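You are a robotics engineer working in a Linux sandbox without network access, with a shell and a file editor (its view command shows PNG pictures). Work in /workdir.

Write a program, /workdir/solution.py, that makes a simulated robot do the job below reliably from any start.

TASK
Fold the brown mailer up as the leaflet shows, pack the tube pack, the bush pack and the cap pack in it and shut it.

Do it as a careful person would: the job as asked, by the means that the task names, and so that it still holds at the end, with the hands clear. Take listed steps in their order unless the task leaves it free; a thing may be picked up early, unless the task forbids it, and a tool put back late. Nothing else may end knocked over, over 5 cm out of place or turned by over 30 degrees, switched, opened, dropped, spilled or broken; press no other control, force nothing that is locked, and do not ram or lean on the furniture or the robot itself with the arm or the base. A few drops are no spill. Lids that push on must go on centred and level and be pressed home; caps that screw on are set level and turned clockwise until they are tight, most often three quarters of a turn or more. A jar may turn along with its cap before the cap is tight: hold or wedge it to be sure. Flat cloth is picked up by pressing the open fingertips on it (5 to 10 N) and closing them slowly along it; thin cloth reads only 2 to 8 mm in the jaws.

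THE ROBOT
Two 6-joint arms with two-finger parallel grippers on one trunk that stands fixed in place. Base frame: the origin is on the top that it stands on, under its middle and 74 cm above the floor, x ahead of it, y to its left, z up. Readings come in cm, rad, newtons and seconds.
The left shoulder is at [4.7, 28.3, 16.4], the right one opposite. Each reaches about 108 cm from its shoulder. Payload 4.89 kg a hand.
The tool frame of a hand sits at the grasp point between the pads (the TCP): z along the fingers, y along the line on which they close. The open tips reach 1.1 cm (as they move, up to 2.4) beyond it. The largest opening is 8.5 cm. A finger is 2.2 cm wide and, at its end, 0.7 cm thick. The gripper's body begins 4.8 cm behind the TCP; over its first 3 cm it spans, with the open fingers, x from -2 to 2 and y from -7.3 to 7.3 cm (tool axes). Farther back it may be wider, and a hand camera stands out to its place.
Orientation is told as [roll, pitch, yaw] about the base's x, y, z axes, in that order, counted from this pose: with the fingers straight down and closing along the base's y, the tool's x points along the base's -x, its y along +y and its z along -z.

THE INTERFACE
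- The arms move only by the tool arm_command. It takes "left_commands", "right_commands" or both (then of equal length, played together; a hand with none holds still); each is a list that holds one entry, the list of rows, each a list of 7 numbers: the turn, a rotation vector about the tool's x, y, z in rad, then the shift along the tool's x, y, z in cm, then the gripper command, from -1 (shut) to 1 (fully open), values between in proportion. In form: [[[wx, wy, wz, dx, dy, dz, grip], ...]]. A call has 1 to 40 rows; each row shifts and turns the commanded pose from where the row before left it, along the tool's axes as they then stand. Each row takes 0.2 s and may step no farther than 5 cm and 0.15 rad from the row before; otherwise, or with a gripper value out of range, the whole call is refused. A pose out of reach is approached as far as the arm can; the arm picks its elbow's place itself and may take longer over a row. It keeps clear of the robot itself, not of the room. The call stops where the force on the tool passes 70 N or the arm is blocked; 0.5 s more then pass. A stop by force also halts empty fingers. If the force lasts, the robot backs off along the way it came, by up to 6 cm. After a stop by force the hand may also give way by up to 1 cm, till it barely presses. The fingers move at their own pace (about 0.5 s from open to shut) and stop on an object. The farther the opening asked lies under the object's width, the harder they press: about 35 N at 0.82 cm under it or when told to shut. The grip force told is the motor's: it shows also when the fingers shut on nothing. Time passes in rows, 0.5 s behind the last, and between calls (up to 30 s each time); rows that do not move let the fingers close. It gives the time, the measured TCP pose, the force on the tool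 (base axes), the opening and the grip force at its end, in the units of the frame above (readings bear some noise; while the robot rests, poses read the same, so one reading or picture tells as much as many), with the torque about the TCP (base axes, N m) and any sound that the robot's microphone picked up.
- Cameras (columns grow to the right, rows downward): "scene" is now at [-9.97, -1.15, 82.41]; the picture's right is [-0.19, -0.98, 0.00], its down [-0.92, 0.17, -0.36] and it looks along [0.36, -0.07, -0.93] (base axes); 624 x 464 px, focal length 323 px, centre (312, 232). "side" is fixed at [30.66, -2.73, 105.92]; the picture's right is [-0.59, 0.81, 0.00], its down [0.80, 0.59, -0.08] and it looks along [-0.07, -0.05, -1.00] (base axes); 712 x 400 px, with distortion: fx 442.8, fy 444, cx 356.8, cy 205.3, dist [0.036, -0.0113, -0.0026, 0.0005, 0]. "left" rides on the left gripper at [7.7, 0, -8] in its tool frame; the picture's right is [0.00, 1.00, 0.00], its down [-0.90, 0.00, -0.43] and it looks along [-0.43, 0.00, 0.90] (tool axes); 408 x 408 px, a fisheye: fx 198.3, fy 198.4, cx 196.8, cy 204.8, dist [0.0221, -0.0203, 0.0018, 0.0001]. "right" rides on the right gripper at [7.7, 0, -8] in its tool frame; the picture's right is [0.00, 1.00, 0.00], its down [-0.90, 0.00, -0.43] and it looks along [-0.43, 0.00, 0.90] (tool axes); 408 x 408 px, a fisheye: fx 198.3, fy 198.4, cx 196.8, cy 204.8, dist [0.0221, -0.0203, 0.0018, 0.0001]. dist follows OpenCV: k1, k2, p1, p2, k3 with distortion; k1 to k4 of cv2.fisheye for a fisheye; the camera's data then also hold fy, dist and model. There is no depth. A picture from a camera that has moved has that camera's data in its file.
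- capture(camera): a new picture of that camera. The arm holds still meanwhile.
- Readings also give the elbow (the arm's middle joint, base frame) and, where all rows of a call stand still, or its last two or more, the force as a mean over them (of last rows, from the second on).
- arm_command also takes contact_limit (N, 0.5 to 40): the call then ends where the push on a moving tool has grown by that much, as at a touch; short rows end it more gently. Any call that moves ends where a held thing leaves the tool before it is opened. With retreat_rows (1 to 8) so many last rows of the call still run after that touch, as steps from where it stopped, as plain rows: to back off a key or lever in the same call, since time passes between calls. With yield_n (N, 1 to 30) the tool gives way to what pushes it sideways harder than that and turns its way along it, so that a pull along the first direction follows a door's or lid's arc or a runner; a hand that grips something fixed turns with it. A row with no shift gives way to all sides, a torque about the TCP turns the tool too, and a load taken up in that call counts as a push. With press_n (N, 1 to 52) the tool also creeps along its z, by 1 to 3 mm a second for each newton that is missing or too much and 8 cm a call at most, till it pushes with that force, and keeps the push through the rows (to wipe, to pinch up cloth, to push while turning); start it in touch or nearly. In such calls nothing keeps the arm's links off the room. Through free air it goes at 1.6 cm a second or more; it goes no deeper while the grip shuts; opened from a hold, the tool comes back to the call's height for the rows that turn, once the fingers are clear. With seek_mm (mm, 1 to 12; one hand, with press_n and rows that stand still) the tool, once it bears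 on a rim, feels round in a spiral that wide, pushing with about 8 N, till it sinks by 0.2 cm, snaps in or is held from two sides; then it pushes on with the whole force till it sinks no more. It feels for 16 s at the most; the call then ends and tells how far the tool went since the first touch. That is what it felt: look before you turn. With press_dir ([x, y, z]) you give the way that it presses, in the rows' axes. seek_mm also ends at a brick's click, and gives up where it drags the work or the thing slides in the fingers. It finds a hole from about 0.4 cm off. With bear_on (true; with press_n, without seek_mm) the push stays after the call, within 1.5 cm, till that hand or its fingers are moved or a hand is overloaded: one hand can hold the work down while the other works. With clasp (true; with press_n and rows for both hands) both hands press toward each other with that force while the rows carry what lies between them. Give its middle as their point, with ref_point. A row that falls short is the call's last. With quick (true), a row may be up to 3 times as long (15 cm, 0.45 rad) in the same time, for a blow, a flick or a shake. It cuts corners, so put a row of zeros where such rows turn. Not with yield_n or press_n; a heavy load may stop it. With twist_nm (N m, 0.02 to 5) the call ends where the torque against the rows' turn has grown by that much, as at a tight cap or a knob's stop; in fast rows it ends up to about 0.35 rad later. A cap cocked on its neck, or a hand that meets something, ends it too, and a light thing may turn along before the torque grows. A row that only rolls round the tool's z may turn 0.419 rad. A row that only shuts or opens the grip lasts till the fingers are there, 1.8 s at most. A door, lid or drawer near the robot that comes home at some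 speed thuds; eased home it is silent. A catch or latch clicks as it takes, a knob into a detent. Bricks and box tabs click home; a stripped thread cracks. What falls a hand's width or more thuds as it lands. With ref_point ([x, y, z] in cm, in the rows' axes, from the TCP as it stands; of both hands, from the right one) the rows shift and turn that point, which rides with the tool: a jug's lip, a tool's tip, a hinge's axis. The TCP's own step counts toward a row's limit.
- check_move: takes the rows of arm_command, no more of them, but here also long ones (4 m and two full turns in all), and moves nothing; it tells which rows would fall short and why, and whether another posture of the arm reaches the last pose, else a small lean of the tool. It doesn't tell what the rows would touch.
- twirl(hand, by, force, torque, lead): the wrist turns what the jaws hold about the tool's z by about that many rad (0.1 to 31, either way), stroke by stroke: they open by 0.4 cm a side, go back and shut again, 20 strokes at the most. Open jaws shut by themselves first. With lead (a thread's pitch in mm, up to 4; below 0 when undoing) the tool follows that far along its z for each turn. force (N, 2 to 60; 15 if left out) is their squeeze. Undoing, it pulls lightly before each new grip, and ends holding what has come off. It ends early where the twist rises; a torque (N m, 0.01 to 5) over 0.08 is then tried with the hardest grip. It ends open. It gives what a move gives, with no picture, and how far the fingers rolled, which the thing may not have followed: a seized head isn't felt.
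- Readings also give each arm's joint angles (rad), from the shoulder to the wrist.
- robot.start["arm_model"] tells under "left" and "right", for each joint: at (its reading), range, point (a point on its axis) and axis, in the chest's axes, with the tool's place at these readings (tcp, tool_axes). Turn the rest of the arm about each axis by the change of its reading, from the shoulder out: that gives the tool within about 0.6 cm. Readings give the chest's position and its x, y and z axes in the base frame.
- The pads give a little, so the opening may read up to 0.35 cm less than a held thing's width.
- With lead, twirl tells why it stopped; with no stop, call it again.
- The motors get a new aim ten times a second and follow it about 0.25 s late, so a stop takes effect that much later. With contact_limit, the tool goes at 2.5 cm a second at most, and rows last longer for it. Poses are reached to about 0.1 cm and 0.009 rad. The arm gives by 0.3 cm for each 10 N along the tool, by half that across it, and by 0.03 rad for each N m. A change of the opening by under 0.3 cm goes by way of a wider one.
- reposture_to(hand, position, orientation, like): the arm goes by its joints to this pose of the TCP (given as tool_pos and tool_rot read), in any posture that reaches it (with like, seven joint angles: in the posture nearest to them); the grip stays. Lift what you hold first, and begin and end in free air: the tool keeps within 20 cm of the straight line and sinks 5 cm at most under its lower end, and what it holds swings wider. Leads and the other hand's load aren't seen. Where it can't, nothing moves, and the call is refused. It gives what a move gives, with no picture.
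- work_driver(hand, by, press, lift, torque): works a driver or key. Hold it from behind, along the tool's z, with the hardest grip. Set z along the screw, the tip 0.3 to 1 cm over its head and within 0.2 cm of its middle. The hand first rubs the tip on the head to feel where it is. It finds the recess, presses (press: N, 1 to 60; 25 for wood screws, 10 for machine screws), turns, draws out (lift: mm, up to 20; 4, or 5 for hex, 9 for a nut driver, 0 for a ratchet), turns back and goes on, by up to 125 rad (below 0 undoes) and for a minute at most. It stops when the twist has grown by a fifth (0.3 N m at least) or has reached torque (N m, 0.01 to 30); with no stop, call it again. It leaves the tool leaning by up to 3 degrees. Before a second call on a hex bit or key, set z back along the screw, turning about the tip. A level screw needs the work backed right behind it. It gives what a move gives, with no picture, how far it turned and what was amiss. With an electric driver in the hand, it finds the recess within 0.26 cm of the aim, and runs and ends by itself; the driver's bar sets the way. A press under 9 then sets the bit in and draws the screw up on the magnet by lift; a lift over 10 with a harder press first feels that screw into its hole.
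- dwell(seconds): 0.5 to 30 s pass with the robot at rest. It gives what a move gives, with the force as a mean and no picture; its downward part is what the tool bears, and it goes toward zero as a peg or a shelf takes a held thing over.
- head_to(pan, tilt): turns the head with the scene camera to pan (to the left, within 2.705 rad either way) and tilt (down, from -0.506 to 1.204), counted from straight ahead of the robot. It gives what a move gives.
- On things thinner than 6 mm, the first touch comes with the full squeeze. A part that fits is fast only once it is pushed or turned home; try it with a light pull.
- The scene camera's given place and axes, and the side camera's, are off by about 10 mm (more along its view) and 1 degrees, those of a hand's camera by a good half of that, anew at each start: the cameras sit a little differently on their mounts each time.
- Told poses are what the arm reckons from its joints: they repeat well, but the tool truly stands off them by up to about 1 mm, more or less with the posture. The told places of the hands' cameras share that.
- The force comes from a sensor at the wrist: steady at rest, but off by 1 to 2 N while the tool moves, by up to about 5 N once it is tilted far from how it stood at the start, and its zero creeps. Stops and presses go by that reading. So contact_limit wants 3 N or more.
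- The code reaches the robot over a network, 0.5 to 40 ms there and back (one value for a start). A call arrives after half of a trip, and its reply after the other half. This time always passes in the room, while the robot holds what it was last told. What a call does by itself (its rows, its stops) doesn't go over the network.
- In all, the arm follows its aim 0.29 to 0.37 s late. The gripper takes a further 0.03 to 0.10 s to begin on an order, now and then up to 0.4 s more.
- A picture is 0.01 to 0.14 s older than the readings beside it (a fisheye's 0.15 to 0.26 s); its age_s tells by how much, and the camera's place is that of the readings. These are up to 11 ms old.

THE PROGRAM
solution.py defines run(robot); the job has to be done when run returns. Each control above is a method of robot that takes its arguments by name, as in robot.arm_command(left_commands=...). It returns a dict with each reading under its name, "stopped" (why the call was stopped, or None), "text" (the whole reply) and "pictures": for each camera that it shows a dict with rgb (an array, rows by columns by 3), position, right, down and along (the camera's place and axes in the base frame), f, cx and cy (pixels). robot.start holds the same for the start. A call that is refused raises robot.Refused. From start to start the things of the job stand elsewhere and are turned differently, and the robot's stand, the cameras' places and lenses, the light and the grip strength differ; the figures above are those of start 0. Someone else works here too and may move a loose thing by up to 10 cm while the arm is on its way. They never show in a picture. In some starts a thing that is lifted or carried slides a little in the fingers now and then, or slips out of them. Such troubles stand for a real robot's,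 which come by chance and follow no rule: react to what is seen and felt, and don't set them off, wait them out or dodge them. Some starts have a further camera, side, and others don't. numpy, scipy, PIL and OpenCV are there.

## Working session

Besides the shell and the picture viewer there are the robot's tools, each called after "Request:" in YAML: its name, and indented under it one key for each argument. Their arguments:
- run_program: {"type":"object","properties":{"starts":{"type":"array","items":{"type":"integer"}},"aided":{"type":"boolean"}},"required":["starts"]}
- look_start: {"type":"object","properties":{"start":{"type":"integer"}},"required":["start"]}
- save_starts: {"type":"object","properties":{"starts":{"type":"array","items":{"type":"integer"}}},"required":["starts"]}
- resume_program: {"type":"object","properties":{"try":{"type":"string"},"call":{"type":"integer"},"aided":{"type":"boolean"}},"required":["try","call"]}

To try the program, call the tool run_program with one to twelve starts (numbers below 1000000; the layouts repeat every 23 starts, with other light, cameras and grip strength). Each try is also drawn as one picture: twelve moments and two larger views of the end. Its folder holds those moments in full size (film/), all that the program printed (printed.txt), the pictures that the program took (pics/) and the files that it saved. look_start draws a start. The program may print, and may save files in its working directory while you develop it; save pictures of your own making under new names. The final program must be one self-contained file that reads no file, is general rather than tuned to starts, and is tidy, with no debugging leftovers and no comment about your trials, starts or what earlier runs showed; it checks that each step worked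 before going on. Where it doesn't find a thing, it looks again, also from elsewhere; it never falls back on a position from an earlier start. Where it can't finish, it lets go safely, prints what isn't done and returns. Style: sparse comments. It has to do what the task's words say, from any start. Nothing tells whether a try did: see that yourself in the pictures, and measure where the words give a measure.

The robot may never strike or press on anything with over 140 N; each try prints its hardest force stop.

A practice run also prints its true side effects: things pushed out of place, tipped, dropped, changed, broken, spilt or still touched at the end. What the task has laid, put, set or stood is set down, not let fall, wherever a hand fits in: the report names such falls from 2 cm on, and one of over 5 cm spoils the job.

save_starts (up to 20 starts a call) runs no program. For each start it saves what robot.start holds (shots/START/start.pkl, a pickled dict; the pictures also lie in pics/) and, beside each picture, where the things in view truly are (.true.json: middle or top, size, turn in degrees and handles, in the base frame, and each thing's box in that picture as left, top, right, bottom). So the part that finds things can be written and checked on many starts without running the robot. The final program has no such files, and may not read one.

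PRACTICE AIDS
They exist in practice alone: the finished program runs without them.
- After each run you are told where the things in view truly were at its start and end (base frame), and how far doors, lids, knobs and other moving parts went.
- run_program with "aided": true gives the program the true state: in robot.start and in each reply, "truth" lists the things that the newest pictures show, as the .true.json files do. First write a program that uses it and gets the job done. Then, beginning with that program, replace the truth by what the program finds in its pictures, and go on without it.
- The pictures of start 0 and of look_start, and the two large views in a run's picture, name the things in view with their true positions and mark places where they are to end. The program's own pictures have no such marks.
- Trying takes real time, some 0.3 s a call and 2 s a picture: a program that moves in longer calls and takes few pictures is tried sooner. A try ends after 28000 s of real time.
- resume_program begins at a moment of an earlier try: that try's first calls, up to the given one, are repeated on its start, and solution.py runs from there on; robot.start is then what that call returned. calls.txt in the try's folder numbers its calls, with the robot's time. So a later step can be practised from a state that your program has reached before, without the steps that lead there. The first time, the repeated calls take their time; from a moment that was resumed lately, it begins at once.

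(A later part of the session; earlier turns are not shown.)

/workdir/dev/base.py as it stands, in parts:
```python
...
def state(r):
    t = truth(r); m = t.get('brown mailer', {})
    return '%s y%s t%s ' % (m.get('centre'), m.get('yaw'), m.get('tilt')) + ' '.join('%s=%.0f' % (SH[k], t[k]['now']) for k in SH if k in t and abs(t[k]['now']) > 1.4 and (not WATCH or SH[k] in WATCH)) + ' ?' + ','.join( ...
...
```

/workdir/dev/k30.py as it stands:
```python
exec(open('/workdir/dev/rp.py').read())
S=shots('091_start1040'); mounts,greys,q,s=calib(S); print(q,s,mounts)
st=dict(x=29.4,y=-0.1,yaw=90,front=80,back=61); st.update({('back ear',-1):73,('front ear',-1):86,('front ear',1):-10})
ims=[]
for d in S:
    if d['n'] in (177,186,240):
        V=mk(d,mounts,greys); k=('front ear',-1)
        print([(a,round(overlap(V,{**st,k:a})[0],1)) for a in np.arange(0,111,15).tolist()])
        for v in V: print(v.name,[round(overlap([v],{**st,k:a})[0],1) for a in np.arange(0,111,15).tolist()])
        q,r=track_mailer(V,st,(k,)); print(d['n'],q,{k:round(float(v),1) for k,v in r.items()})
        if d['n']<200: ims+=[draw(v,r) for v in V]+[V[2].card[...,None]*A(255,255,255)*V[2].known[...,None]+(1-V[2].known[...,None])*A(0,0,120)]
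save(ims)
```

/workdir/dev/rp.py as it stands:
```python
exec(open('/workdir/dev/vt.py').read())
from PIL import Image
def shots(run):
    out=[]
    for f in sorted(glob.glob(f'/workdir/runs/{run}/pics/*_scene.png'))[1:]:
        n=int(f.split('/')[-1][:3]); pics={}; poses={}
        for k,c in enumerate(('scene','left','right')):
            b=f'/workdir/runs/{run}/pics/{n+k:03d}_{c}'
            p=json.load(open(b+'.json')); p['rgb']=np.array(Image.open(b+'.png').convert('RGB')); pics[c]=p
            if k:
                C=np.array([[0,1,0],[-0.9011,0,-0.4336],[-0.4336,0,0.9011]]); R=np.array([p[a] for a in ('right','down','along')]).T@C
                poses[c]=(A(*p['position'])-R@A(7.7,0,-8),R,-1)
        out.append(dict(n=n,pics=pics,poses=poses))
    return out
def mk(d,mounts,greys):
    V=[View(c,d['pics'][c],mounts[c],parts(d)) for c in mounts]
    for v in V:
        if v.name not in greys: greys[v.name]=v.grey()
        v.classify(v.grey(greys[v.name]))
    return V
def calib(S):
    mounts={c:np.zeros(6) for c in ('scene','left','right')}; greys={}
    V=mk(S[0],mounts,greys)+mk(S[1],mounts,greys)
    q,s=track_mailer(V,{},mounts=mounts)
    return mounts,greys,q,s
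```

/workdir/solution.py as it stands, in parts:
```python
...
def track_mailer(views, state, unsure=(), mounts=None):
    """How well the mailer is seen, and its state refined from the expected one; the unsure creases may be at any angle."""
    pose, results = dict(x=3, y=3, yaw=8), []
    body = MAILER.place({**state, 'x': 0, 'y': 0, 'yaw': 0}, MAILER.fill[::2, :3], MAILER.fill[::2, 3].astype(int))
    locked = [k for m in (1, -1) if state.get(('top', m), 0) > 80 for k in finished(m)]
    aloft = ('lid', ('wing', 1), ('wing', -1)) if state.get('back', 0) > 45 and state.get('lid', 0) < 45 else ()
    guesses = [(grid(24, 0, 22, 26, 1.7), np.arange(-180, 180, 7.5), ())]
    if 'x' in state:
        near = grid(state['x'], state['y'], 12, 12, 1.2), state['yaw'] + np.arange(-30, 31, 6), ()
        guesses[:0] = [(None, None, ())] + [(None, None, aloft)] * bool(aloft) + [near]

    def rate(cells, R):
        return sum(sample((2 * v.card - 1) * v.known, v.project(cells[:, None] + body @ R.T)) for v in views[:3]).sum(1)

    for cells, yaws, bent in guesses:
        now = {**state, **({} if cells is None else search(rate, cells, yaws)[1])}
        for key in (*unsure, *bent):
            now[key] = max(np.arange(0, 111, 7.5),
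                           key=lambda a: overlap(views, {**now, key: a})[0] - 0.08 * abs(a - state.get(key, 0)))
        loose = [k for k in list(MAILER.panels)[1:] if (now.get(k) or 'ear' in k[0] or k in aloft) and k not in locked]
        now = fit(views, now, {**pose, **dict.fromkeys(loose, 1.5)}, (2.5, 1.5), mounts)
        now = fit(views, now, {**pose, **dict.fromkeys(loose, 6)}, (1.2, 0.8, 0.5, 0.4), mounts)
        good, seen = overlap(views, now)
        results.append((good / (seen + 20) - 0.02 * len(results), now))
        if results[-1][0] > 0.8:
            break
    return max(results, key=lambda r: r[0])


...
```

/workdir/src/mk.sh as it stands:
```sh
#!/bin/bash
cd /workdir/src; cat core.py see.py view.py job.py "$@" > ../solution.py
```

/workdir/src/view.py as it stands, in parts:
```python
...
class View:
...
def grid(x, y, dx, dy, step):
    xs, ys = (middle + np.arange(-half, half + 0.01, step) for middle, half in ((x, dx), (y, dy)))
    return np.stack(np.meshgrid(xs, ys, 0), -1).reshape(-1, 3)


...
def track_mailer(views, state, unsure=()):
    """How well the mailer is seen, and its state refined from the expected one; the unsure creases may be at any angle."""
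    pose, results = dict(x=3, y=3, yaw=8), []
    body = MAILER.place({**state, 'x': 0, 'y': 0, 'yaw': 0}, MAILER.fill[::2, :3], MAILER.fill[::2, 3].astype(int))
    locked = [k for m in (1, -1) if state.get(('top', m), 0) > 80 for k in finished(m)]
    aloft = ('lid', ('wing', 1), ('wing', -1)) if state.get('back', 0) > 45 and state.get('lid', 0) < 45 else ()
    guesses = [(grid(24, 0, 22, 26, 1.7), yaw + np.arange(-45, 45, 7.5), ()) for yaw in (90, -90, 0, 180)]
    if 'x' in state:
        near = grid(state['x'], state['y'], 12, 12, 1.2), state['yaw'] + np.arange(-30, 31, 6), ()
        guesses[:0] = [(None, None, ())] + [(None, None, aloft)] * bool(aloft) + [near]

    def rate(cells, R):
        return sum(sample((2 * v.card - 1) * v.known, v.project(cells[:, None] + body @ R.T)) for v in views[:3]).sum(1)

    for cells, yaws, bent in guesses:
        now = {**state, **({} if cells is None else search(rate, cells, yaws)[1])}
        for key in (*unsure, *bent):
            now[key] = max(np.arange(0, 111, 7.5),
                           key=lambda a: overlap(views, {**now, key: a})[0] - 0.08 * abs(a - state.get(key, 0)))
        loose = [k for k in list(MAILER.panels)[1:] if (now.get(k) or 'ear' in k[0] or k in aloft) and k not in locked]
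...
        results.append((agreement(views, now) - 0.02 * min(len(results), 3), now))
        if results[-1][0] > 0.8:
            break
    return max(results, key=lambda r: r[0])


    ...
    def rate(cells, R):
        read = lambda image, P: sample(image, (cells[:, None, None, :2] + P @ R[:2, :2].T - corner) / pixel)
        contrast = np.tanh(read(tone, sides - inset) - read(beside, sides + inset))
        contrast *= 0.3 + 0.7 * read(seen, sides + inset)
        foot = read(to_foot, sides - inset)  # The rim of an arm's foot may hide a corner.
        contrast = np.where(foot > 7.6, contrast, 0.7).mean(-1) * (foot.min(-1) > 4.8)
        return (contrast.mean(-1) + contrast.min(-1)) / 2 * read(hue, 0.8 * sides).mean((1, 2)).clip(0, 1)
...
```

```bash
cd /workdir/src; python3 - <<'E'
s=open('view.py').read()
a=s.index("    guesses = [(grid(24, 0, 22, 26, 1.7), yaw"); b=s.index("    def rate(cells, R):\n        return sum(sample")
s=s[:a]+"""    table = grid(24, 0, 22, 26, 1.7)
    if 'x' in state:
        near = grid(state['x'], state['y'], 12, 12, 1.2), state['yaw'] + np.arange(-30, 31, 6), ()
        guesses = [(None, None, ())] + [(None, None, aloft)] * bool(aloft) + [near, (table, np.arange(-180, 180, 7.5), ())]
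    else:
        guesses = [(table, yaw + np.arange(-45, 45, 7.5), ()) for yaw in (90, -90, 0, 180)]

"""+s[b:]
s=s.replace("0.02 * min(len(results), 3)","0.02 * len(results)")
open('view.py','w').write(s)
E
diff view_090.py.bak view.py; diff job_090.py.bak job.py; cd ..; (python3 dev/k34.py 0 > /tmp/a0 2>&1 & python3 dev/k34.py 1 > /tmp/a1 2>&1; wait); grep -h -E 'BAD|^[0-9]{2} ' /tmp/a0 /tmp/a1; python3 dev/k30.py 2>&1 | tail -3; cd src; ./mk.sh; awk 'length>126' ../solution.py; python3 -c "import ast;ast.parse(open('../solution.py').read())"
```

```text
167c167,172
< def track_mailer(views, state, unsure=(), mounts=None):
---
> def agreement(views, state):
>     good, seen = overlap(views, state)
>     return good / (seen + 20)
> 
> 
> def track_mailer(views, state, unsure=()):
173c178
<     guesses = [(grid(24, 0, 22, 26, 1.7), np.arange(-180, 180, 7.5), ())]
---
>     table = grid(24, 0, 22, 26, 1.7)
176c181,183
<         guesses[:0] = [(None, None, ())] + [(None, None, aloft)] * bool(aloft) + [near]
---
>         guesses = [(None, None, ())] + [(None, None, aloft)] * bool(aloft) + [near, (table, np.arange(-180, 180, 7.5), ())]
>     else:
>         guesses = [(table, yaw + np.arange(-45, 45, 7.5), ()) for yaw in (90, -90, 0, 180)]
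187,190c194,196
<         now = fit(views, now, {**pose, **dict.fromkeys(loose, 1.5)}, (2.5, 1.5), mounts)
<         now = fit(views, now, {**pose, **dict.fromkeys(loose, 6)}, (1.2, 0.8, 0.5, 0.4), mounts)
<         good, seen = overlap(views, now)
<         results.append((good / (seen + 20) - 0.02 * len(results), now))
---
>         now = fit(views, now, {**pose, **dict.fromkeys(loose, 1.5)}, (2.5, 1.5))
>         now = fit(views, now, {**pose, **dict.fromkeys(loose, 6)}, (1.2, 0.8, 0.5, 0.4))
>         results.append((agreement(views, now) - 0.02 * len(results), now))
193a200,209
> 
> 
> def calibrate(views, mounts):
>     """Fit the cameras' mounts to the flat blank; gives the worst camera's match and the blank's state."""
>     rough, head = track_mailer([v for v in views if v.fisheye], {})[1], views[0]
>     seen = track_mailer([head], rough)[1]  # The head camera may be off by more than the edge search reaches.
>     head.mount[:3] = head.axes @ A(rough['x'] - seen['x'], rough['y'] - seen['y'], 0)
>     spread = dict(x=3, y=3, yaw=8)
>     state = fit(views, {k: rough[k] for k in spread}, spread, (2.5, 2.5, 1.5, 1.2, 0.8, 0.5, 0.4), mounts)
>     return min(agreement([v for v in views if v.name == camera], state) for camera in mounts), state
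639c639
<         for y, z in ((17, 30), (26, 32), (20, 35)):
---
>         for y, z, needed in ((17, 30, 0.78), (26, 32, 0.72), (20, 35, 0.62)):
644c644
<             match, self.state = track_mailer(self.views, {}, mounts=self.eyes.mounts)
---
>             match, self.state = calibrate(self.views, self.eyes.mounts)
646c646
<             if match > 0.68 and np.abs(shift[:2]).max() < 0.6:
---
>             if match > needed and np.abs(shift[:2]).max() < 0.6:
96 0 0.07457015009235547
  BAD 0.62 0.08 103 {'scene': [-0.9, 0.9, 4.7, -3.9, 1.1, -0.3], 'left': [0.5, 0.5, 0.0, -0.7, -1.0, -1.3], 'right': [0.7, -0.1, -0.5, -0.2, -0.9, 0.2]}
88 1 0.08574886563897317
                                               ~~~~~^^^
  File "<string>", line 24, in calib
TypeError: track_mailer() got an unexpected keyword argument 'mounts'
```

```bash
cd /workdir; sed -i 's/q,s=track_mailer(V,{},mounts=mounts)/q,s=calibrate(V,mounts)/' dev/rp.py; python3 dev/k30.py 2>&1 | grep -E '^[0-9]{3} '
```

```text
177 0.9199733861109208 {'x': 29.4, 'y': -0.0, 'yaw': 89.9, 'front': 86.2, 'back': 61.7, ('back ear', -1): 73.0, ('front ear', -1): -8.9, ('front ear', 1): -7.8, 'lid': 1.8, ('back ear', 1): 0.0, ('wing', 1): 1.4, ('wing', -1): 0.8}
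186 0.925776515474419 {'x': 29.4, 'y': -0.0, 'yaw': 89.9, 'front': 87.1, 'back': 61.9, ('back ear', -1): 73.0, ('front ear', -1): 90.1, ('front ear', 1): -7.6, 'lid': 1.5, ('back ear', 1): 0.0, ('wing', 1): 1.2, ('wing', -1): 0.0}
240 0.9269354827036419 {'x': 29.5, 'y': 0.0, 'yaw': 90.0, 'front': 72.2, 'back': 61.7, ('back ear', -1): 73.0, ('front ear', -1): 91.3, ('front ear', 1): -7.2, 'lid': 1.8, ('back ear', 1): 0.0, ('wing', 1): 1.1, ('wing', -1): 0.4}
```

Request:
run_program:
  starts: [1040,2001,2002,2003,2004,2005,2006,2007,2008,2009,2010,2011]
  aided: false

```text
start 1040: the program ran to its end; ended at 749 s after 466 calls; force stops 0; side effects: none; picture: runs/092_start1040/film.png
truly, at the start (base frame, cm): brown mailer middle [20.0, 15.0, 0.2], turned 97.0 degrees; tube pack middle [22.0, -27.3, 0.9], turned 20.0 degrees; brown mailer inside top [19.6, 14.9, 0.3], turned 97.0 degrees; bush pack middle [24.9, 40.5, 0.9], turned 151.0 degrees; cap pack middle [33.9, 32.2, 0.9], turned -157.0 degrees; brown mailer left front ear middle [30.4, 3.5, 0.2], turned to -0.0 degrees (shut 90.0, open 0.0); brown mailer front wall middle [29.1, 16.0, 0.2], turned to 0.0 degrees (shut 90.0, open 0.0); brown mailer left wall top middle [22.0, -2.1, 0.2], turned to 0.0 degrees (shut 90.0, open 0.0); brown mailer left outer wall middle [21.6, 1.5, 0.2], turned to -0.0 degrees (shut 90.0, open 0.0); brown mailer left inner wall middle [22.4, -5.6, 0.2], turned to 0.0 degrees (shut 90.0, open 0.0); brown mailer right front ear middle [27.5, 28.6, 0.2], turned to -0.0 degrees (shut 90.0, open 0.0); brown mailer right inner wall middle [17.6, 35.5, 0.2], turned to 0.0 degrees (shut 90.0, open 0.0); brown mailer right wall top middle [18.0,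 32.0, 0.2], turned to 0.0 degrees (shut 90.0, open 0.0); brown mailer right outer wall middle [18.4, 28.5, 0.2], turned to -0.0 degrees (shut 90.0, open 0.0); brown mailer left back ear middle [12.5, 1.4, 0.2], turned to 0.0 degrees (shut 90.0, open 0.0)
truly, at the end (base frame, cm): brown mailer middle [17.3, 0.1, 0.2], turned 90.0 degrees; tube pack middle [13.3, -0.5, 1.2], turned 90.0 degrees; brown mailer inside top [16.9, 0.1, 0.3], turned 90.0 degrees; bush pack middle [18.3, 4.7, 1.2], turned 91.0 degrees; cap pack middle [18.5, -4.3, 1.2], turned 87.0 degrees; brown mailer right wall top middle [17.3, 10.1, 6.7], turned to 84.1 degrees (shut 90.0, open 0.0); brown mailer left wall top middle [17.3, -9.9, 6.7], turned to 87.3 degrees (shut 90.0, open 0.0); brown mailer right front ear middle [20.9, 10.1, 3.5], turned to 89.5 degrees (shut 90.0, open 0.0); brown mailer left front ear middle [20.9, -9.9, 3.5], turned to 89.5 degrees (shut 90.0, open 0.0); brown mailer right outer wall middle [17.3, 10.4, 3.4], turned to 89.6 degrees (shut 90.0, open 0.0); brown mailer right lid wing middle [17.2, 9.3, 4.2], turned to 89.0 degrees (shut 90.0, open 0.0); brown mailer left outer wall middle [17.3, -10.3, 3.4], turned to 89.6 degrees (shut 90.0, open 0.0); brown mailer left lid wing middle [17.2, -9.2, 4.2], turned to 88.6 degrees (shut 90.0, open 0.0); brown mailer right inner wall middle [17.3, 9.7, 3.5], turned to 95.3 degrees (shut 90.0, open 0.0); brown mailer left inner wall middle [17.3, -9.6, 3.5], turned to 92.4 degrees (shut 90.0, open 0.0); brown mailer left back ear middle [14.1, -9.9, 3.3], turned to 89.5 degrees (shut 90.0, open 0.0)
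truly, parts that move: brown mailer left front ear turns from 90 (shut) to 0 (open) degrees: -0 at the start, -23 to 150.4 on the way, 89.5 at the end; brown mailer front wall turns from 90 (shut) to 0 (open) degrees: 0 at the start, -17.3 to 146.4 on the way, 84.1 at the end; brown mailer left wall top turns from 90 (shut) to 0 (open) degrees: 0 at the start, -0.3 to 90.3 on the way, 87.3 at the end; brown mailer left outer wall turns from 90 (shut) to 0 (open) degrees: -0 at the start, -2 to 90.4 on the way, 89.6 at the end; brown mailer left inner wall turns from 90 (shut) to 0 (open) degrees: 0 at the start, 0 to 144.7 on the way, 92.4 at the end; brown mailer right front ear turns from 90 (shut) to 0 (open) degrees: -0 at the start, -23 to 148.2 on the way, 89.5 at the end; brown mailer right inner wall turns from 90 (shut) to 0 (open) degrees: 0 at the start, 0 to 142.9 on the way, 95.3 at the end; brown mailer right wall top turns from 90 (shut) to 0 (open) degrees: 0 at the start, -0.1 to 89.8 on the way, 84.1 at the end

start 2001: the program ran to its end; ended at 682 s after 402 calls; force stops 0; side effects: none; picture: runs/092_start2001/film.png
truly, at the start (base frame, cm): brown mailer middle [27.7, -2.8, 0.2], turned 96.0 degrees; tube pack middle [18.3, -35.0, 0.9], turned 138.0 degrees; brown mailer inside top [27.3, -2.9, 0.3], turned 96.0 degrees; bush pack middle [11.9, 20.2, 0.9], turned 90.0 degrees; cap pack middle [3.0, 26.4, 0.9], turned 66.0 degrees; brown mailer right front ear middle [35.5, 10.6, 0.2], turned to -0.0 degrees (shut 90.0, open 0.0); brown mailer left front ear middle [37.9, -14.5, 0.2], turned to -0.0 degrees (shut 90.0, open 0.0); brown mailer left inner wall middle [29.8, -23.4, 0.2], turned to 0.0 degrees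 (shut 90.0, open 0.0); brown mailer left wall top middle [29.4, -19.9, 0.2], turned to 0.0 degrees (shut 90.0, open 0.0); brown mailer front wall middle [36.8, -1.9, 0.2], turned to 0.0 degrees (shut 90.0, open 0.0); brown mailer left outer wall middle [29.1, -16.4, 0.2], turned to -0.0 degrees (shut 90.0, open 0.0); brown mailer right inner wall middle [25.7, 17.8, 0.2], turned to 0.0 degrees (shut 90.0, open 0.0); brown mailer right wall top middle [26.1, 14.3, 0.2], turned to 0.0 degrees (shut 90.0, open 0.0); brown mailer right outer wall middle [26.4, 10.7, 0.2], turned to -0.0 degrees (shut 90.0, open 0.0); brown mailer left back ear middle [20.0, -16.3, 0.2], turned to 0.0 degrees (shut 90.0, open 0.0)
truly, at the end (base frame, cm): brown mailer middle [17.7, 0.0, 0.2], turned 90.0 degrees; tube pack middle [13.7, 0.2, 1.2], turned 90.0 degrees; brown mailer inside top [17.3, 0.1, 0.3], turned 90.0 degrees; bush pack middle [18.7, 4.5, 1.2], turned 90.0 degrees; cap pack middle [18.9, -4.4, 1.2], turned 88.0 degrees; brown mailer left wall top middle [17.7, -10.0, 6.7], turned to 87.5 degrees (shut 90.0, open 0.0); brown mailer right wall top middle [17.8, 10.1, 6.7], turned to 82.9 degrees (shut 90.0, open 0.0); brown mailer left front ear middle [21.3, -10.0, 3.5], turned to 89.6 degrees (shut 90.0, open 0.0); brown mailer right front ear middle [21.4, 10.0, 3.5], turned to 89.5 degrees (shut 90.0, open 0.0); brown mailer left outer wall middle [17.7, -10.3, 3.4], turned to 89.6 degrees (shut 90.0, open 0.0); brown mailer right outer wall middle [17.8, 10.4, 3.4], turned to 89.6 degrees (shut 90.0, open 0.0); brown mailer left lid wing middle [17.5, -9.2, 4.1], turned to 89.0 degrees (shut 90.0, open 0.0); brown mailer left inner wall middle [17.7, -9.6, 3.5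], turned to 91.9 degrees (shut 90.0, open 0.0); brown mailer right lid wing middle [17.7, 9.3, 4.1], turned to 89.0 degrees (shut 90.0, open 0.0); brown mailer right inner wall middle [17.8, 9.7, 3.5], turned to 96.4 degrees (shut 90.0, open 0.0); brown mailer left back ear middle [14.4, -9.9, 3.3], turned to 89.5 degrees (shut 90.0, open 0.0)
truly, parts that move: brown mailer right front ear turns from 90 (shut) to 0 (open) degrees: -0 at the start, -25.1 to 149.3 on the way, 89.5 at the end; brown mailer left front ear turns from 90 (shut) to 0 (open) degrees: -0 at the start, -25.1 to 148 on the way, 89.6 at the end; brown mailer left inner wall turns from 90 (shut) to 0 (open) degrees: 0 at the start, 0 to 145.1 on the way, 91.9 at the end; brown mailer left wall top turns from 90 (shut) to 0 (open) degrees: 0 at the start, -0.3 to 90 on the way, 87.5 at the end; brown mailer front wall turns from 90 (shut) to 0 (open) degrees: 0 at the start, -16.8 to 147.2 on the way, 84 at the end; brown mailer left outer wall turns from 90 (shut) to 0 (open) degrees: -0 at the start, -1 to 90.9 on the way, 89.6 at the end; brown mailer right inner wall turns from 90 (shut) to 0 (open) degrees: 0 at the start, 0 to 142.3 on the way, 96.4 at the end; brown mailer right wall top turns from 90 (shut) to 0 (open) degrees: 0 at the start, -0.2 to 88.5 on the way, 82.9 at the end

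start 2002: the program ran to its end; ended at 665 s after 387 calls; force stops 0; side effects: none; picture: runs/092_start2002/film.png
truly, at the start (base frame, cm): brown mailer middle [30.1, 3.5, 0.2], turned 100.0 degrees; tube pack middle [22.3, -37.5, 0.9], turned 138.0 degrees; brown mailer inside top [29.7, 3.4, 0.3], turned 100.0 degrees; bush pack middle [24.1, 33.8, 0.9], turned 41.0 degrees; cap pack middle [6.8, 28.3, 0.9], turned 148.0 degrees; brown mailer left front ear middle [41.1, -7.4, 0.2], turned to -0.0 degrees (shut 90.0, open 0.0); brown mailer front wall middle [39.1, 5.0, 0.2], turned to -0.0 degrees (shut 90.0, open 0.0); brown mailer left wall top middle [33.0, -13.4, 0.2], turned to 0.0 degrees (shut 90.0, open 0.0); brown mailer left outer wall middle [32.4, -9.9, 0.2], turned to -0.0 degrees (shut 90.0, open 0.0); brown mailer left inner wall middle [33.6, -16.9, 0.2], turned to 0.0 degrees (shut 90.0, open 0.0); brown mailer right front ear middle [36.8, 17.5, 0.2], turned to -0.0 degrees (shut 90.0, open 0.0); brown mailer left back ear middle [23.3, -10.5, 0.2], turned to 0.0 degrees (shut 90.0, open 0.0); brown mailer back wall middle [21.0, 2.0, 0.2], turned to -0.0 degrees (shut 90.0, open 0.0); brown mailer right outer wall middle [27.8, 16.9, 0.2], turned to -0.0 degrees (shut 90.0, open 0.0); brown mailer right inner wall middle [26.6, 23.9, 0.2], turned to 0.0 degrees (shut 90.0, open 0.0)
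truly, at the end (base frame, cm): brown mailer middle [17.5, 0.0, 0.2], turned 90.0 degrees; tube pack middle [13.5, 0.1, 1.2], turned 90.0 degrees; brown mailer inside top [17.1, 0.0, 0.3], turned 90.0 degrees; bush pack middle [18.5, 4.0, 1.2], turned 92.0 degrees; brown mailer left wall top middle [17.5, -10.0, 6.7], turned to 90.2 degrees (shut 90.0, open 0.0); brown mailer right wall top middle [17.5, 10.0, 6.7], turned to 86.9 degrees (shut 90.0, open 0.0); brown mailer left front ear middle [21.1, -10.0, 3.5], turned to 89.5 degrees (shut 90.0, open 0.0); brown mailer right front ear middle [21.1, 10.0, 3.5], turned to 89.5 degrees (shut 90.0, open 0.0); brown mailer left outer wall middle [17.5, -10.4, 3.4], turned to 89.6 degrees (shut 90.0, open 0.0); brown mailer right outer wall middle [17.5, 10.3, 3.4], turned to 89.6 degrees (shut 90.0, open 0.0); brown mailer left lid wing middle [17.5, -9.3, 4.1], turned to 89.0 degrees (shut 90.0, open 0.0); brown mailer right lid wing middle [17.5, 9.2, 4.1], turned to 88.6 degrees (shut 90.0, open 0.0); brown mailer left inner wall middle [17.5, -9.7, 3.5], turned to 89.2 degrees (shut 90.0, open 0.0); brown mailer right inner wall middle [17.5, 9.6, 3.5], turned to 92.9 degrees (shut 90.0, open 0.0); brown mailer left back ear middle [14.3, -10.0, 3.2], turned to 89.5 degrees (shut 90.0, open 0.0); brown mailer right back ear middle [14.3, 10.0, 3.2], turned to 89.5 degrees (shut 90.0, open 0.0)
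truly, parts that move: brown mailer left front ear turns from 90 (shut) to 0 (open) degrees: -0 at the start, -23.8 to 151.6 on the way, 89.5 at the end; brown mailer front wall turns from 90 (shut) to 0 (open) degrees: -0 at the start, -18 to 146.7 on the way, 84.4 at the end; brown mailer left wall top turns from 90 (shut) to 0 (open) degrees: 0 at the start, -4.7 to 92.3 on the way, 90.2 at the end; brown mailer left outer wall turns from 90 (shut) to 0 (open) degrees: -0 at the start, -0 to 90.5 on the way, 89.6 at the end; brown mailer left inner wall turns from 90 (shut) to 0 (open) degrees: 0 at the start, 0 to 144.6 on the way, 89.2 at the end; brown mailer right front ear turns from 90 (shut) to 0 (open) degrees: -0 at the start, -23.8 to 150.4 on the way, 89.5 at the end; brown mailer left back ear turns from 90 (shut) to 0 (open) degrees: 0 at the start, 0 to 130 on the way, 89.5 at the end; brown mailer back wall turns from 90 (shut) to 0 (open) degrees: -0 at the start, -0.1 to 137.3 on the way, 91.2 at the end

start 2003: the program ran to its end; ended at 664 s after 390 calls; force stops 0; side effects: none; picture: runs/092_start2003/film.png
truly, at the start (base frame, cm): brown mailer middle [18.8, 1.1, 0.2], turned 69.0 degrees; tube pack middle [25.7, -44.9, 0.9], turned -99.0 degrees; brown mailer inside top [18.4, 1.2, 0.3], turned 69.0 degrees; bush pack middle [22.3, 28.7, 0.9], turned -87.0 degrees; cap pack middle [5.8, 28.8, 0.9], turned -68.0 degrees; brown mailer right inner wall middle [26.2, 20.4, 0.2], turned to 0.0 degrees (shut 90.0, open 0.0); brown mailer right front ear middle [31.7, 9.6, 0.2], turned to -0.0 degrees (shut 90.0, open 0.0); brown mailer right wall top middle [25.0, 17.1, 0.2], turned to 0.0 degrees (shut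 90.0, open 0.0); brown mailer right outer wall middle [23.7, 13.8, 0.2], turned to -0.0 degrees (shut 90.0, open 0.0)
truly, at the end (base frame, cm): brown mailer middle [17.8, -0.3, 0.2], turned 89.0 degrees; tube pack middle [13.9, -0.4, 1.2], turned 89.0 degrees; brown mailer inside top [17.4, -0.3, 0.3], turned 89.0 degrees; bush pack middle [19.1, 3.7, 1.2], turned 91.0 degrees; brown mailer right wall top middle [18.0, 9.7, 6.7], turned to 88.1 degrees (shut 90.0, open 0.0); brown mailer left wall top middle [17.6, -10.3, 6.7], turned to 90.5 degrees (shut 90.0, open 0.0); brown mailer left front ear middle [21.2, -10.4, 3.5], turned to 89.5 degrees (shut 90.0, open 0.0); brown mailer right front ear middle [21.6, 9.6, 3.5], turned to 89.5 degrees (shut 90.0, open 0.0); brown mailer right outer wall middle [18.0, 10.0, 3.4], turned to 89.6 degrees (shut 90.0, open 0.0); brown mailer right lid wing middle [18.0, 8.9, 4.2], turned to 88.5 degrees (shut 90.0, open 0.0); brown mailer left lid wing middle [17.6, -9.6, 4.2], turned to 89.0 degrees (shut 90.0, open 0.0); brown mailer left outer wall middle [17.6, -10.7, 3.4], turned to 89.6 degrees (shut 90.0, open 0.0); brown mailer right inner wall middle [18.0, 9.3, 3.5], turned to 91.8 degrees (shut 90.0, open 0.0); brown mailer left inner wall middle [17.6, -10.0, 3.4], turned to 88.9 degrees (shut 90.0, open 0.0); brown mailer right back ear middle [14.8, 9.8, 3.2], turned to 89.5 degrees (shut 90.0, open 0.0); brown mailer left back ear middle [14.4, -10.3, 3.2], turned to 89.5 degrees (shut 90.0, open 0.0)
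truly, parts that move: brown mailer right inner wall turns from 90 (shut) to 0 (open) degrees: 0 at the start, 0 to 143.9 on the way, 91.8 at the end; brown mailer right front ear turns from 90 (shut) to 0 (open) degrees: -0 at the start, -24.8 to 151.2 on the way, 89.5 at the end; brown mailer right wall top turns from 90 (shut) to 0 (open) degrees: 0 at the start, -0.2 to 93.7 on the way, 88.1 at the end; brown mailer right outer wall turns from 90 (shut) to 0 (open) degrees: -0 at the start, -0 to 90.5 on the way, 89.6 at the end; brown mailer left front ear turns from 90 (shut) to 0 (open) degrees: -0 at the start, -24.8 to 151.1 on the way, 89.5 at the end; brown mailer front wall turns from 90 (shut) to 0 (open) degrees: 0 at the start, -17.9 to 147.1 on the way, 84.5 at the end; brown mailer right back ear turns from 90 (shut) to 0 (open) degrees: 0 at the start, 0 to 129.9 on the way, 89.5 at the end; brown mailer left outer wall turns from 90 (shut) to 0 (open) degrees: -0 at the start, -1.8 to 90.5 on the way, 89.6 at the end

start 2004: the program ran to its end; ended at 664 s after 363 calls; force stops 0; side effects: none; picture: runs/092_start2004/film.png
truly, at the start (base frame, cm): brown mailer middle [23.0, -5.2, 0.2], turned 72.0 degrees; tube pack middle [27.6, -39.1, 0.9], turned 12.0 degrees; brown mailer inside top [22.7, -5.1, 0.3], turned 72.0 degrees; bush pack middle [6.7, 19.9, 0.9], turned 172.0 degrees; cap pack middle [23.2, 27.8, 0.9], turned 78.0 degrees; brown mailer left front ear middle [27.6, -20.0, 0.2], turned to -0.0 degrees (shut 90.0, open 0.0); brown mailer front wall middle [31.7, -8.1, 0.2], turned to 0.0 degrees (shut 90.0, open 0.0); brown mailer right inner wall middle [29.5, 14.5, 0.2], turned to 0.0 degrees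 (shut 90.0, open 0.0); brown mailer right front ear middle [35.6, 4.0, 0.2], turned to -0.0 degrees (shut 90.0, open 0.0); brown mailer right wall top middle [28.4, 11.1, 0.2], turned to 0.0 degrees (shut 90.0, open 0.0); brown mailer right outer wall middle [27.3, 7.7, 0.2], turned to -0.0 degrees (shut 90.0, open 0.0); brown mailer left outer wall middle [18.8, -18.1, 0.2], turned to -0.0 degrees (shut 90.0, open 0.0)
truly, at the end (base frame, cm): brown mailer middle [17.5, -0.2, 0.2], turned 90.0 degrees; tube pack middle [13.5, -0.4, 1.2], turned -90.0 degrees; brown mailer inside top [17.1, -0.2, 0.3], turned 90.0 degrees; bush pack middle [18.4, 4.3, 1.2], turned 91.0 degrees; cap pack middle [18.8, -4.3, 1.2], turned 91.0 degrees; brown mailer left wall top middle [17.6, -10.3, 6.7], turned to 87.1 degrees (shut 90.0, open 0.0); brown mailer left front ear middle [21.2, -10.2, 3.5], turned to 89.6 degrees (shut 90.0, open 0.0); brown mailer right wall top middle [17.4, 9.8, 6.7], turned to 82.9 degrees (shut 90.0, open 0.0); brown mailer right front ear middle [21.0, 9.8, 3.5], turned to 89.5 degrees (shut 90.0, open 0.0); brown mailer left outer wall middle [17.6, -10.6, 3.4], turned to 89.6 degrees (shut 90.0, open 0.0); brown mailer left lid wing middle [17.6, -9.5, 4.2], turned to 89.0 degrees (shut 90.0, open 0.0); brown mailer left inner wall middle [17.6, -9.9, 3.5], turned to 92.3 degrees (shut 90.0, open 0.0); brown mailer right outer wall middle [17.4, 10.1, 3.4], turned to 89.6 degrees (shut 90.0, open 0.0); brown mailer right lid wing middle [17.4, 9.0, 4.2], turned to 89.0 degrees (shut 90.0, open 0.0); brown mailer right inner wall middle [17.4, 9.4, 3.5], turned to 96.5 degrees (shut 90.0, open 0.0); brown mailer left back ear middle [14.4, -10.3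, 3.2], turned to 89.5 degrees (shut 90.0, open 0.0)
truly, parts that move: brown mailer left front ear turns from 90 (shut) to 0 (open) degrees: -0 at the start, -23 to 152 on the way, 89.6 at the end; brown mailer front wall turns from 90 (shut) to 0 (open) degrees: 0 at the start, -17.7 to 146.4 on the way, 84 at the end; brown mailer right inner wall turns from 90 (shut) to 0 (open) degrees: 0 at the start, 0 to 142.6 on the way, 96.5 at the end; brown mailer right front ear turns from 90 (shut) to 0 (open) degrees: -0 at the start, -23 to 149.5 on the way, 89.5 at the end; brown mailer right wall top turns from 90 (shut) to 0 (open) degrees: 0 at the start, -0.1 to 90.4 on the way, 82.9 at the end; brown mailer right outer wall turns from 90 (shut) to 0 (open) degrees: -0 at the start, -1.8 to 90.4 on the way, 89.6 at the end; brown mailer left outer wall turns from 90 (shut) to 0 (open) degrees: -0 at the start, -0 to 90.4 on the way, 89.6 at the end; brown mailer left wall top turns from 90 (shut) to 0 (open) degrees: 0 at the start, -0.3 to 90.1 on the way, 87.1 at the end

start 2005: the program ran to its end; ended at 656 s after 387 calls; force stops 0; side effects: none; picture: runs/092_start2005/film.png
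truly, at the start (base frame, cm): brown mailer middle [18.3, -5.5, 0.2], turned 80.0 degrees; tube pack middle [23.2, -55.7, 0.9], turned -28.0 degrees; brown mailer inside top [17.9, -5.4, 0.3], turned 80.0 degrees; bush pack middle [23.4, 31.7, 0.9], turned 175.0 degrees; cap pack middle [28.5, 23.3, 0.9], turned 167.0 degrees; brown mailer right front ear middle [29.3, 5.5, 0.2], turned to -0.0 degrees (shut 90.0, open 0.0); brown mailer left front ear middle [25.1, -19.4, 0.2], turned to -0.0 degrees (shut 90.0, open 0.0); brown mailer right inner wall middle [21.7, 15.0, 0.2], turned to 0.0 degrees (shut 90.0, open 0.0); brown mailer front wall middle [27.3, -7.0, 0.2], turned to 0.0 degrees (shut 90.0, open 0.0); brown mailer right wall top middle [21.1, 11.5, 0.2], turned to 0.0 degrees (shut 90.0, open 0.0)
truly, at the end (base frame, cm): brown mailer middle [17.7, -0.1, 0.2], turned 91.0 degrees; tube pack middle [13.7, -0.3, 1.2], turned -89.0 degrees; brown mailer inside top [17.3, -0.1, 0.3], turned 91.0 degrees; bush pack middle [19.0, 4.1, 1.2], turned 91.0 degrees; cap pack middle [18.8, -4.5, 1.2], turned 91.0 degrees; brown mailer left wall top middle [17.9, -10.1, 6.7], turned to 88.6 degrees (shut 90.0, open 0.0); brown mailer left front ear middle [21.4, -10.1, 3.5], turned to 89.5 degrees (shut 90.0, open 0.0); brown mailer right wall top middle [17.5, 9.9, 6.7], turned to 84.3 degrees (shut 90.0, open 0.0); brown mailer right front ear middle [21.1, 10.0, 3.5], turned to 89.5 degrees (shut 90.0, open 0.0); brown mailer left outer wall middle [17.9, -10.5, 3.4], turned to 89.6 degrees (shut 90.0, open 0.0); brown mailer left lid wing middle [17.9, -9.3, 4.2], turned to 89.0 degrees (shut 90.0, open 0.0); brown mailer left inner wall middle [17.8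, -9.7, 3.5], turned to 90.8 degrees (shut 90.0, open 0.0); brown mailer right outer wall middle [17.5, 10.2, 3.4], turned to 89.6 degrees (shut 90.0, open 0.0); brown mailer right lid wing middle [17.5, 9.1, 4.2], turned to 89.0 degrees (shut 90.0, open 0.0); brown mailer right inner wall middle [17.5, 9.5, 3.5], turned to 95.1 degrees (shut 90.0, open 0.0); brown mailer left back ear middle [14.6, -10.2, 3.2], turned to 89.5 degrees (shut 90.0, open 0.0)
truly, parts that move: brown mailer right front ear turns from 90 (shut) to 0 (open) degrees: -0 at the start, -22.3 to 149.6 on the way, 89.5 at the end; brown mailer left front ear turns from 90 (shut) to 0 (open) degrees: -0 at the start, -22.3 to 149.1 on the way, 89.5 at the end; brown mailer right inner wall turns from 90 (shut) to 0 (open) degrees: 0 at the start, 0 to 142.7 on the way, 95.1 at the end; brown mailer front wall turns from 90 (shut) to 0 (open) degrees: 0 at the start, -15.6 to 146.1 on the way, 84.2 at the end; brown mailer right wall top turns from 90 (shut) to 0 (open) degrees: 0 at the start, -0.1 to 92 on the way, 84.3 at the end; brown mailer right outer wall turns from 90 (shut) to 0 (open) degrees: -0 at the start, -1.2 to 90.5 on the way, 89.6 at the end; brown mailer left outer wall turns from 90 (shut) to 0 (open) degrees: -0 at the start, -0 to 90.5 on the way, 89.6 at the end; brown mailer left wall top turns from 90 (shut) to 0 (open) degrees: 0 at the start, -0.3 to 91.1 on the way, 88.6 at the end

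start 2006: the program ran to its end; ended at 747 s after 446 calls; force stops 0; side effects: none; picture: runs/092_start2006/film.png
truly, at the start (base frame, cm): brown mailer middle [20.0, 15.0, 0.2], turned 97.0 degrees; tube pack middle [22.0, -27.3, 0.9], turned 20.0 degrees; brown mailer inside top [19.6, 14.9, 0.3], turned 97.0 degrees; bush pack middle [24.9, 40.5, 0.9], turned 151.0 degrees; cap pack middle [33.9, 32.2, 0.9], turned -157.0 degrees; brown mailer left front ear middle [30.4, 3.5, 0.2], turned to -0.0 degrees (shut 90.0, open 0.0); brown mailer front wall middle [29.1, 16.0, 0.2], turned to 0.0 degrees (shut 90.0, open 0.0); brown mailer left wall top middle [22.0, -2.1, 0.2], turned to 0.0 degrees (shut 90.0, open 0.0); brown mailer left outer wall middle [21.6, 1.5, 0.2], turned to -0.0 degrees (shut 90.0, open 0.0); brown mailer left inner wall middle [22.4, -5.6, 0.2], turned to 0.0 degrees (shut 90.0, open 0.0); brown mailer right front ear middle [27.5, 28.6, 0.2], turned to -0.0 degrees (shut 90.0, open 0.0)
truly, at the end (base frame, cm): brown mailer middle [17.6, -0.2, 0.2], turned 90.0 degrees; tube pack middle [13.6, -0.1, 1.2], turned 90.0 degrees; brown mailer inside top [17.2, -0.2, 0.3], turned 90.0 degrees; bush pack middle [18.3, 4.5, 1.2], turned 92.0 degrees; cap pack middle [18.8, -4.5, 1.2], turned -92.0 degrees; brown mailer left wall top middle [17.6, -10.2, 6.7], turned to 87.6 degrees (shut 90.0, open 0.0); brown mailer right wall top middle [17.7, 9.8, 6.7], turned to 84.0 degrees (shut 90.0, open 0.0); brown mailer left front ear middle [21.2, -10.2, 3.5], turned to 89.5 degrees (shut 90.0, open 0.0); brown mailer right front ear middle [21.3, 9.8, 3.5], turned to 89.5 degrees (shut 90.0, open 0.0);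 brown mailer left outer wall middle [17.6, -10.6, 3.4], turned to 89.6 degrees (shut 90.0, open 0.0); brown mailer left lid wing middle [17.5, -9.5, 4.2], turned to 89.0 degrees (shut 90.0, open 0.0); brown mailer right outer wall middle [17.7, 10.1, 3.4], turned to 89.6 degrees (shut 90.0, open 0.0); brown mailer left inner wall middle [17.6, -9.9, 3.5], turned to 91.8 degrees (shut 90.0, open 0.0); brown mailer right lid wing middle [17.6, 9.0, 4.2], turned to 89.0 degrees (shut 90.0, open 0.0); brown mailer right inner wall middle [17.7, 9.4, 3.5], turned to 95.3 degrees (shut 90.0, open 0.0); brown mailer left back ear middle [14.3, -10.2, 3.2], turned to 89.5 degrees (shut 90.0, open 0.0)
truly, parts that move: brown mailer left front ear turns from 90 (shut) to 0 (open) degrees: -0 at the start, -24.8 to 149.3 on the way, 89.5 at the end; brown mailer front wall turns from 90 (shut) to 0 (open) degrees: 0 at the start, -17.9 to 147.1 on the way, 84.1 at the end; brown mailer left wall top turns from 90 (shut) to 0 (open) degrees: 0 at the start, -0.3 to 91.1 on the way, 87.6 at the end; brown mailer left outer wall turns from 90 (shut) to 0 (open) degrees: -0 at the start, -2.1 to 90.5 on the way, 89.6 at the end; brown mailer left inner wall turns from 90 (shut) to 0 (open) degrees: 0 at the start, 0 to 143.4 on the way, 91.8 at the end; brown mailer right front ear turns from 90 (shut) to 0 (open) degrees: -0 at the start, -24.8 to 150.3 on the way, 89.5 at the end; brown mailer right outer wall turns from 90 (shut) to 0 (open) degrees: -0 at the start, -0.1 to 90.5 on the way, 89.6 at the end; brown mailer right wall top turns from 90 (shut) to 0 (open) degrees: 0 at the start, -0.2 to 90.1 on the way, 84 at the end

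start 2007: the program ran to its end; ended at 696 s after 424 calls; force stops 0; side effects: none; picture: runs/092_start2007/film.png
truly, at the start (base frame, cm): brown mailer middle [21.3, 1.4, 0.2], turned 117.0 degrees; tube pack middle [15.3, -29.5, 0.9], turned 170.0 degrees; brown mailer inside top [20.9, 1.2, 0.3], turned 117.0 degrees; bush pack middle [27.5, 36.5, 0.9], turned 176.0 degrees; cap pack middle [17.1, 36.2, 0.9], turned 58.0 degrees; brown mailer left front ear middle [35.1, -5.7, 0.2], turned to -0.0 degrees (shut 90.0, open 0.0); brown mailer left wall top middle [29.2, -13.9, 0.2], turned to 0.0 degrees (shut 90.0, open 0.0); brown mailer front wall middle [29.4, 5.6, 0.2], turned to 0.0 degrees (shut 90.0, open 0.0); brown mailer left inner wall middle [30.8, -17.0, 0.2], turned to 0.0 degrees (shut 90.0, open 0.0); brown mailer left outer wall middle [27.5, -10.7, 0.2], turned to -0.0 degrees (shut 90.0, open 0.0); brown mailer left back ear middle [19.1, -13.9, 0.2], turned to 0.0 degrees (shut 90.0, open 0.0); brown mailer right front ear middle [23.5, 16.8, 0.2], turned to -0.0 degrees (shut 90.0, open 0.0)
truly, at the end (base frame, cm): brown mailer middle [17.5, -0.1, 0.2], turned 90.0 degrees; tube pack middle [13.5, 0.1, 1.2], turned 90.0 degrees; brown mailer inside top [17.1, -0.1, 0.3], turned 90.0 degrees; bush pack middle [18.7, 3.9, 1.2], turned -88.0 degrees; cap pack middle [18.8, -4.3, 1.2], turned 90.0 degrees; brown mailer left wall top middle [17.5, -10.1, 6.7], turned to 87.8 degrees (shut 90.0, open 0.0); brown mailer right wall top middle [17.4, 9.9, 6.7], turned to 85.1 degrees (shut 90.0, open 0.0); brown mailer left front ear middle [21.1, -10.1, 3.5], turned to 89.6 degrees (shut 90.0, open 0.0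); brown mailer right front ear middle [21.0, 9.9, 3.5], turned to 89.5 degrees (shut 90.0, open 0.0); brown mailer left outer wall middle [17.5, -10.4, 3.4], turned to 89.6 degrees (shut 90.0, open 0.0); brown mailer left lid wing middle [17.5, -9.3, 4.1], turned to 89.0 degrees (shut 90.0, open 0.0); brown mailer right outer wall middle [17.4, 10.3, 3.4], turned to 89.6 degrees (shut 90.0, open 0.0); brown mailer right lid wing middle [17.4, 9.2, 4.1], turned to 88.9 degrees (shut 90.0, open 0.0); brown mailer left inner wall middle [17.5, -9.7, 3.5], turned to 91.6 degrees (shut 90.0, open 0.0); brown mailer right inner wall middle [17.4, 9.6, 3.5], turned to 94.3 degrees (shut 90.0, open 0.0); brown mailer left back ear middle [14.3, -10.1, 3.2], turned to 89.5 degrees (shut 90.0, open 0.0)
truly, parts that move: brown mailer left front ear turns from 90 (shut) to 0 (open) degrees: -0 at the start, -26.7 to 147.4 on the way, 89.6 at the end; brown mailer left wall top turns from 90 (shut) to 0 (open) degrees: 0 at the start, -0.4 to 91.3 on the way, 87.8 at the end; brown mailer front wall turns from 90 (shut) to 0 (open) degrees: 0 at the start, -17.5 to 147.7 on the way, 84 at the end; brown mailer left inner wall turns from 90 (shut) to 0 (open) degrees: 0 at the start, 0 to 143.9 on the way, 91.6 at the end; brown mailer left outer wall turns from 90 (shut) to 0 (open) degrees: -0 at the start, -0 to 90.5 on the way, 89.6 at the end; brown mailer left back ear turns from 90 (shut) to 0 (open) degrees: 0 at the start, 0 to 131.5 on the way, 89.5 at the end; brown mailer right front ear turns from 90 (shut) to 0 (open) degrees: -0 at the start, -26.7 to 150.9 on the way, 89.5 at the end; brown mailer right outer wall turns from 90 (shut) to 0 (open) degrees: -0 at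 the start, -2 to 90.6 on the way, 89.6 at the end

start 2008: the program ran to its end; ended at 642 s after 361 calls; force stops 0; side effects: none; picture: runs/092_start2008/film.png
truly, at the start (base frame, cm): brown mailer middle [18.9, -4.8, 0.2], turned 104.0 degrees; tube pack middle [20.3, -44.9, 0.9], turned -119.0 degrees; brown mailer inside top [18.5, -4.9, 0.3], turned 104.0 degrees; bush pack middle [18.7, 25.1, 0.9], turned 15.0 degrees; cap pack middle [5.9, 22.8, 0.9], turned -15.0 degrees; brown mailer right front ear middle [24.7, 9.6, 0.2], turned to -0.0 degrees (shut 90.0, open 0.0); brown mailer front wall middle [27.8, -2.7, 0.2], turned to 0.0 degrees (shut 90.0, open 0.0)
truly, at the end (base frame, cm): brown mailer middle [18.2, -0.2, 0.2], turned 90.0 degrees; tube pack middle [14.1, -0.6, 1.2], turned 90.0 degrees; brown mailer inside top [17.8, -0.2, 0.3], turned 90.0 degrees; bush pack middle [18.9, 4.1, 1.2], turned 91.0 degrees; cap pack middle [19.3, -4.2, 1.2], turned -89.0 degrees; brown mailer left wall top middle [18.2, -10.2, 6.7], turned to 88.3 degrees (shut 90.0, open 0.0); brown mailer left front ear middle [21.8, -10.2, 3.5], turned to 89.5 degrees (shut 90.0, open 0.0); brown mailer right wall top middle [18.1, 9.8, 6.7], turned to 85.2 degrees (shut 90.0, open 0.0); brown mailer right front ear middle [21.7, 9.8, 3.5], turned to 89.5 degrees (shut 90.0, open 0.0); brown mailer left outer wall middle [18.2, -10.6, 3.4], turned to 89.6 degrees (shut 90.0, open 0.0); brown mailer left lid wing middle [18.0, -9.4, 4.2], turned to 89.0 degrees (shut 90.0, open 0.0); brown mailer left inner wall middle [18.2, -9.8, 3.5], turned to 91.1 degrees (shut 90.0, open 0.0); brown mailer right outer wall middle [18.1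, 10.1, 3.4], turned to 89.6 degrees (shut 90.0, open 0.0); brown mailer right lid wing middle [18.0, 9.0, 4.2], turned to 88.7 degrees (shut 90.0, open 0.0); brown mailer right inner wall middle [18.1, 9.5, 3.5], turned to 94.5 degrees (shut 90.0, open 0.0); brown mailer left back ear middle [14.9, -10.2, 3.3], turned to 89.5 degrees (shut 90.0, open 0.0)
truly, parts that move: brown mailer right front ear turns from 90 (shut) to 0 (open) degrees: -0 at the start, -25.9 to 148.2 on the way, 89.5 at the end; brown mailer front wall turns from 90 (shut) to 0 (open) degrees: 0 at the start, -18.9 to 147.5 on the way, 84.1 at the end; brown mailer left front ear turns from 90 (shut) to 0 (open) degrees: -0 at the start, -25.9 to 151.3 on the way, 89.5 at the end; brown mailer left outer wall turns from 90 (shut) to 0 (open) degrees: -0 at the start, -0.1 to 90.5 on the way, 89.6 at the end; brown mailer left wall top turns from 90 (shut) to 0 (open) degrees: 0 at the start, -0.3 to 91.2 on the way, 88.3 at the end; brown mailer left inner wall turns from 90 (shut) to 0 (open) degrees: 0 at the start, 0 to 143.4 on the way, 91.1 at the end; brown mailer right wall top turns from 90 (shut) to 0 (open) degrees: 0 at the start, -0.2 to 93.1 on the way, 85.2 at the end; brown mailer right inner wall turns from 90 (shut) to 0 (open) degrees: 0 at the start, 0 to 143.5 on the way, 94.5 at the end

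start 2009: the program ran to its end; ended at 669 s after 389 calls; force stops 0; side effects: none; picture: runs/092_start2009/film.png
truly, at the start (base frame, cm): brown mailer middle [19.0, 3.9, 0.2], turned 115.0 degrees; tube pack middle [22.8, -44.2, 0.9], turned 91.0 degrees; brown mailer inside top [18.6, 3.7, 0.3], turned 115.0 degrees; bush pack middle [26.5, 30.3, 0.9], turned -159.0 degrees; cap pack middle [14.6, 31.8, 0.9], turned 155.0 degrees; brown mailer left front ear middle [32.6, -3.6, 0.2], turned to -0.0 degrees (shut 90.0, open 0.0)
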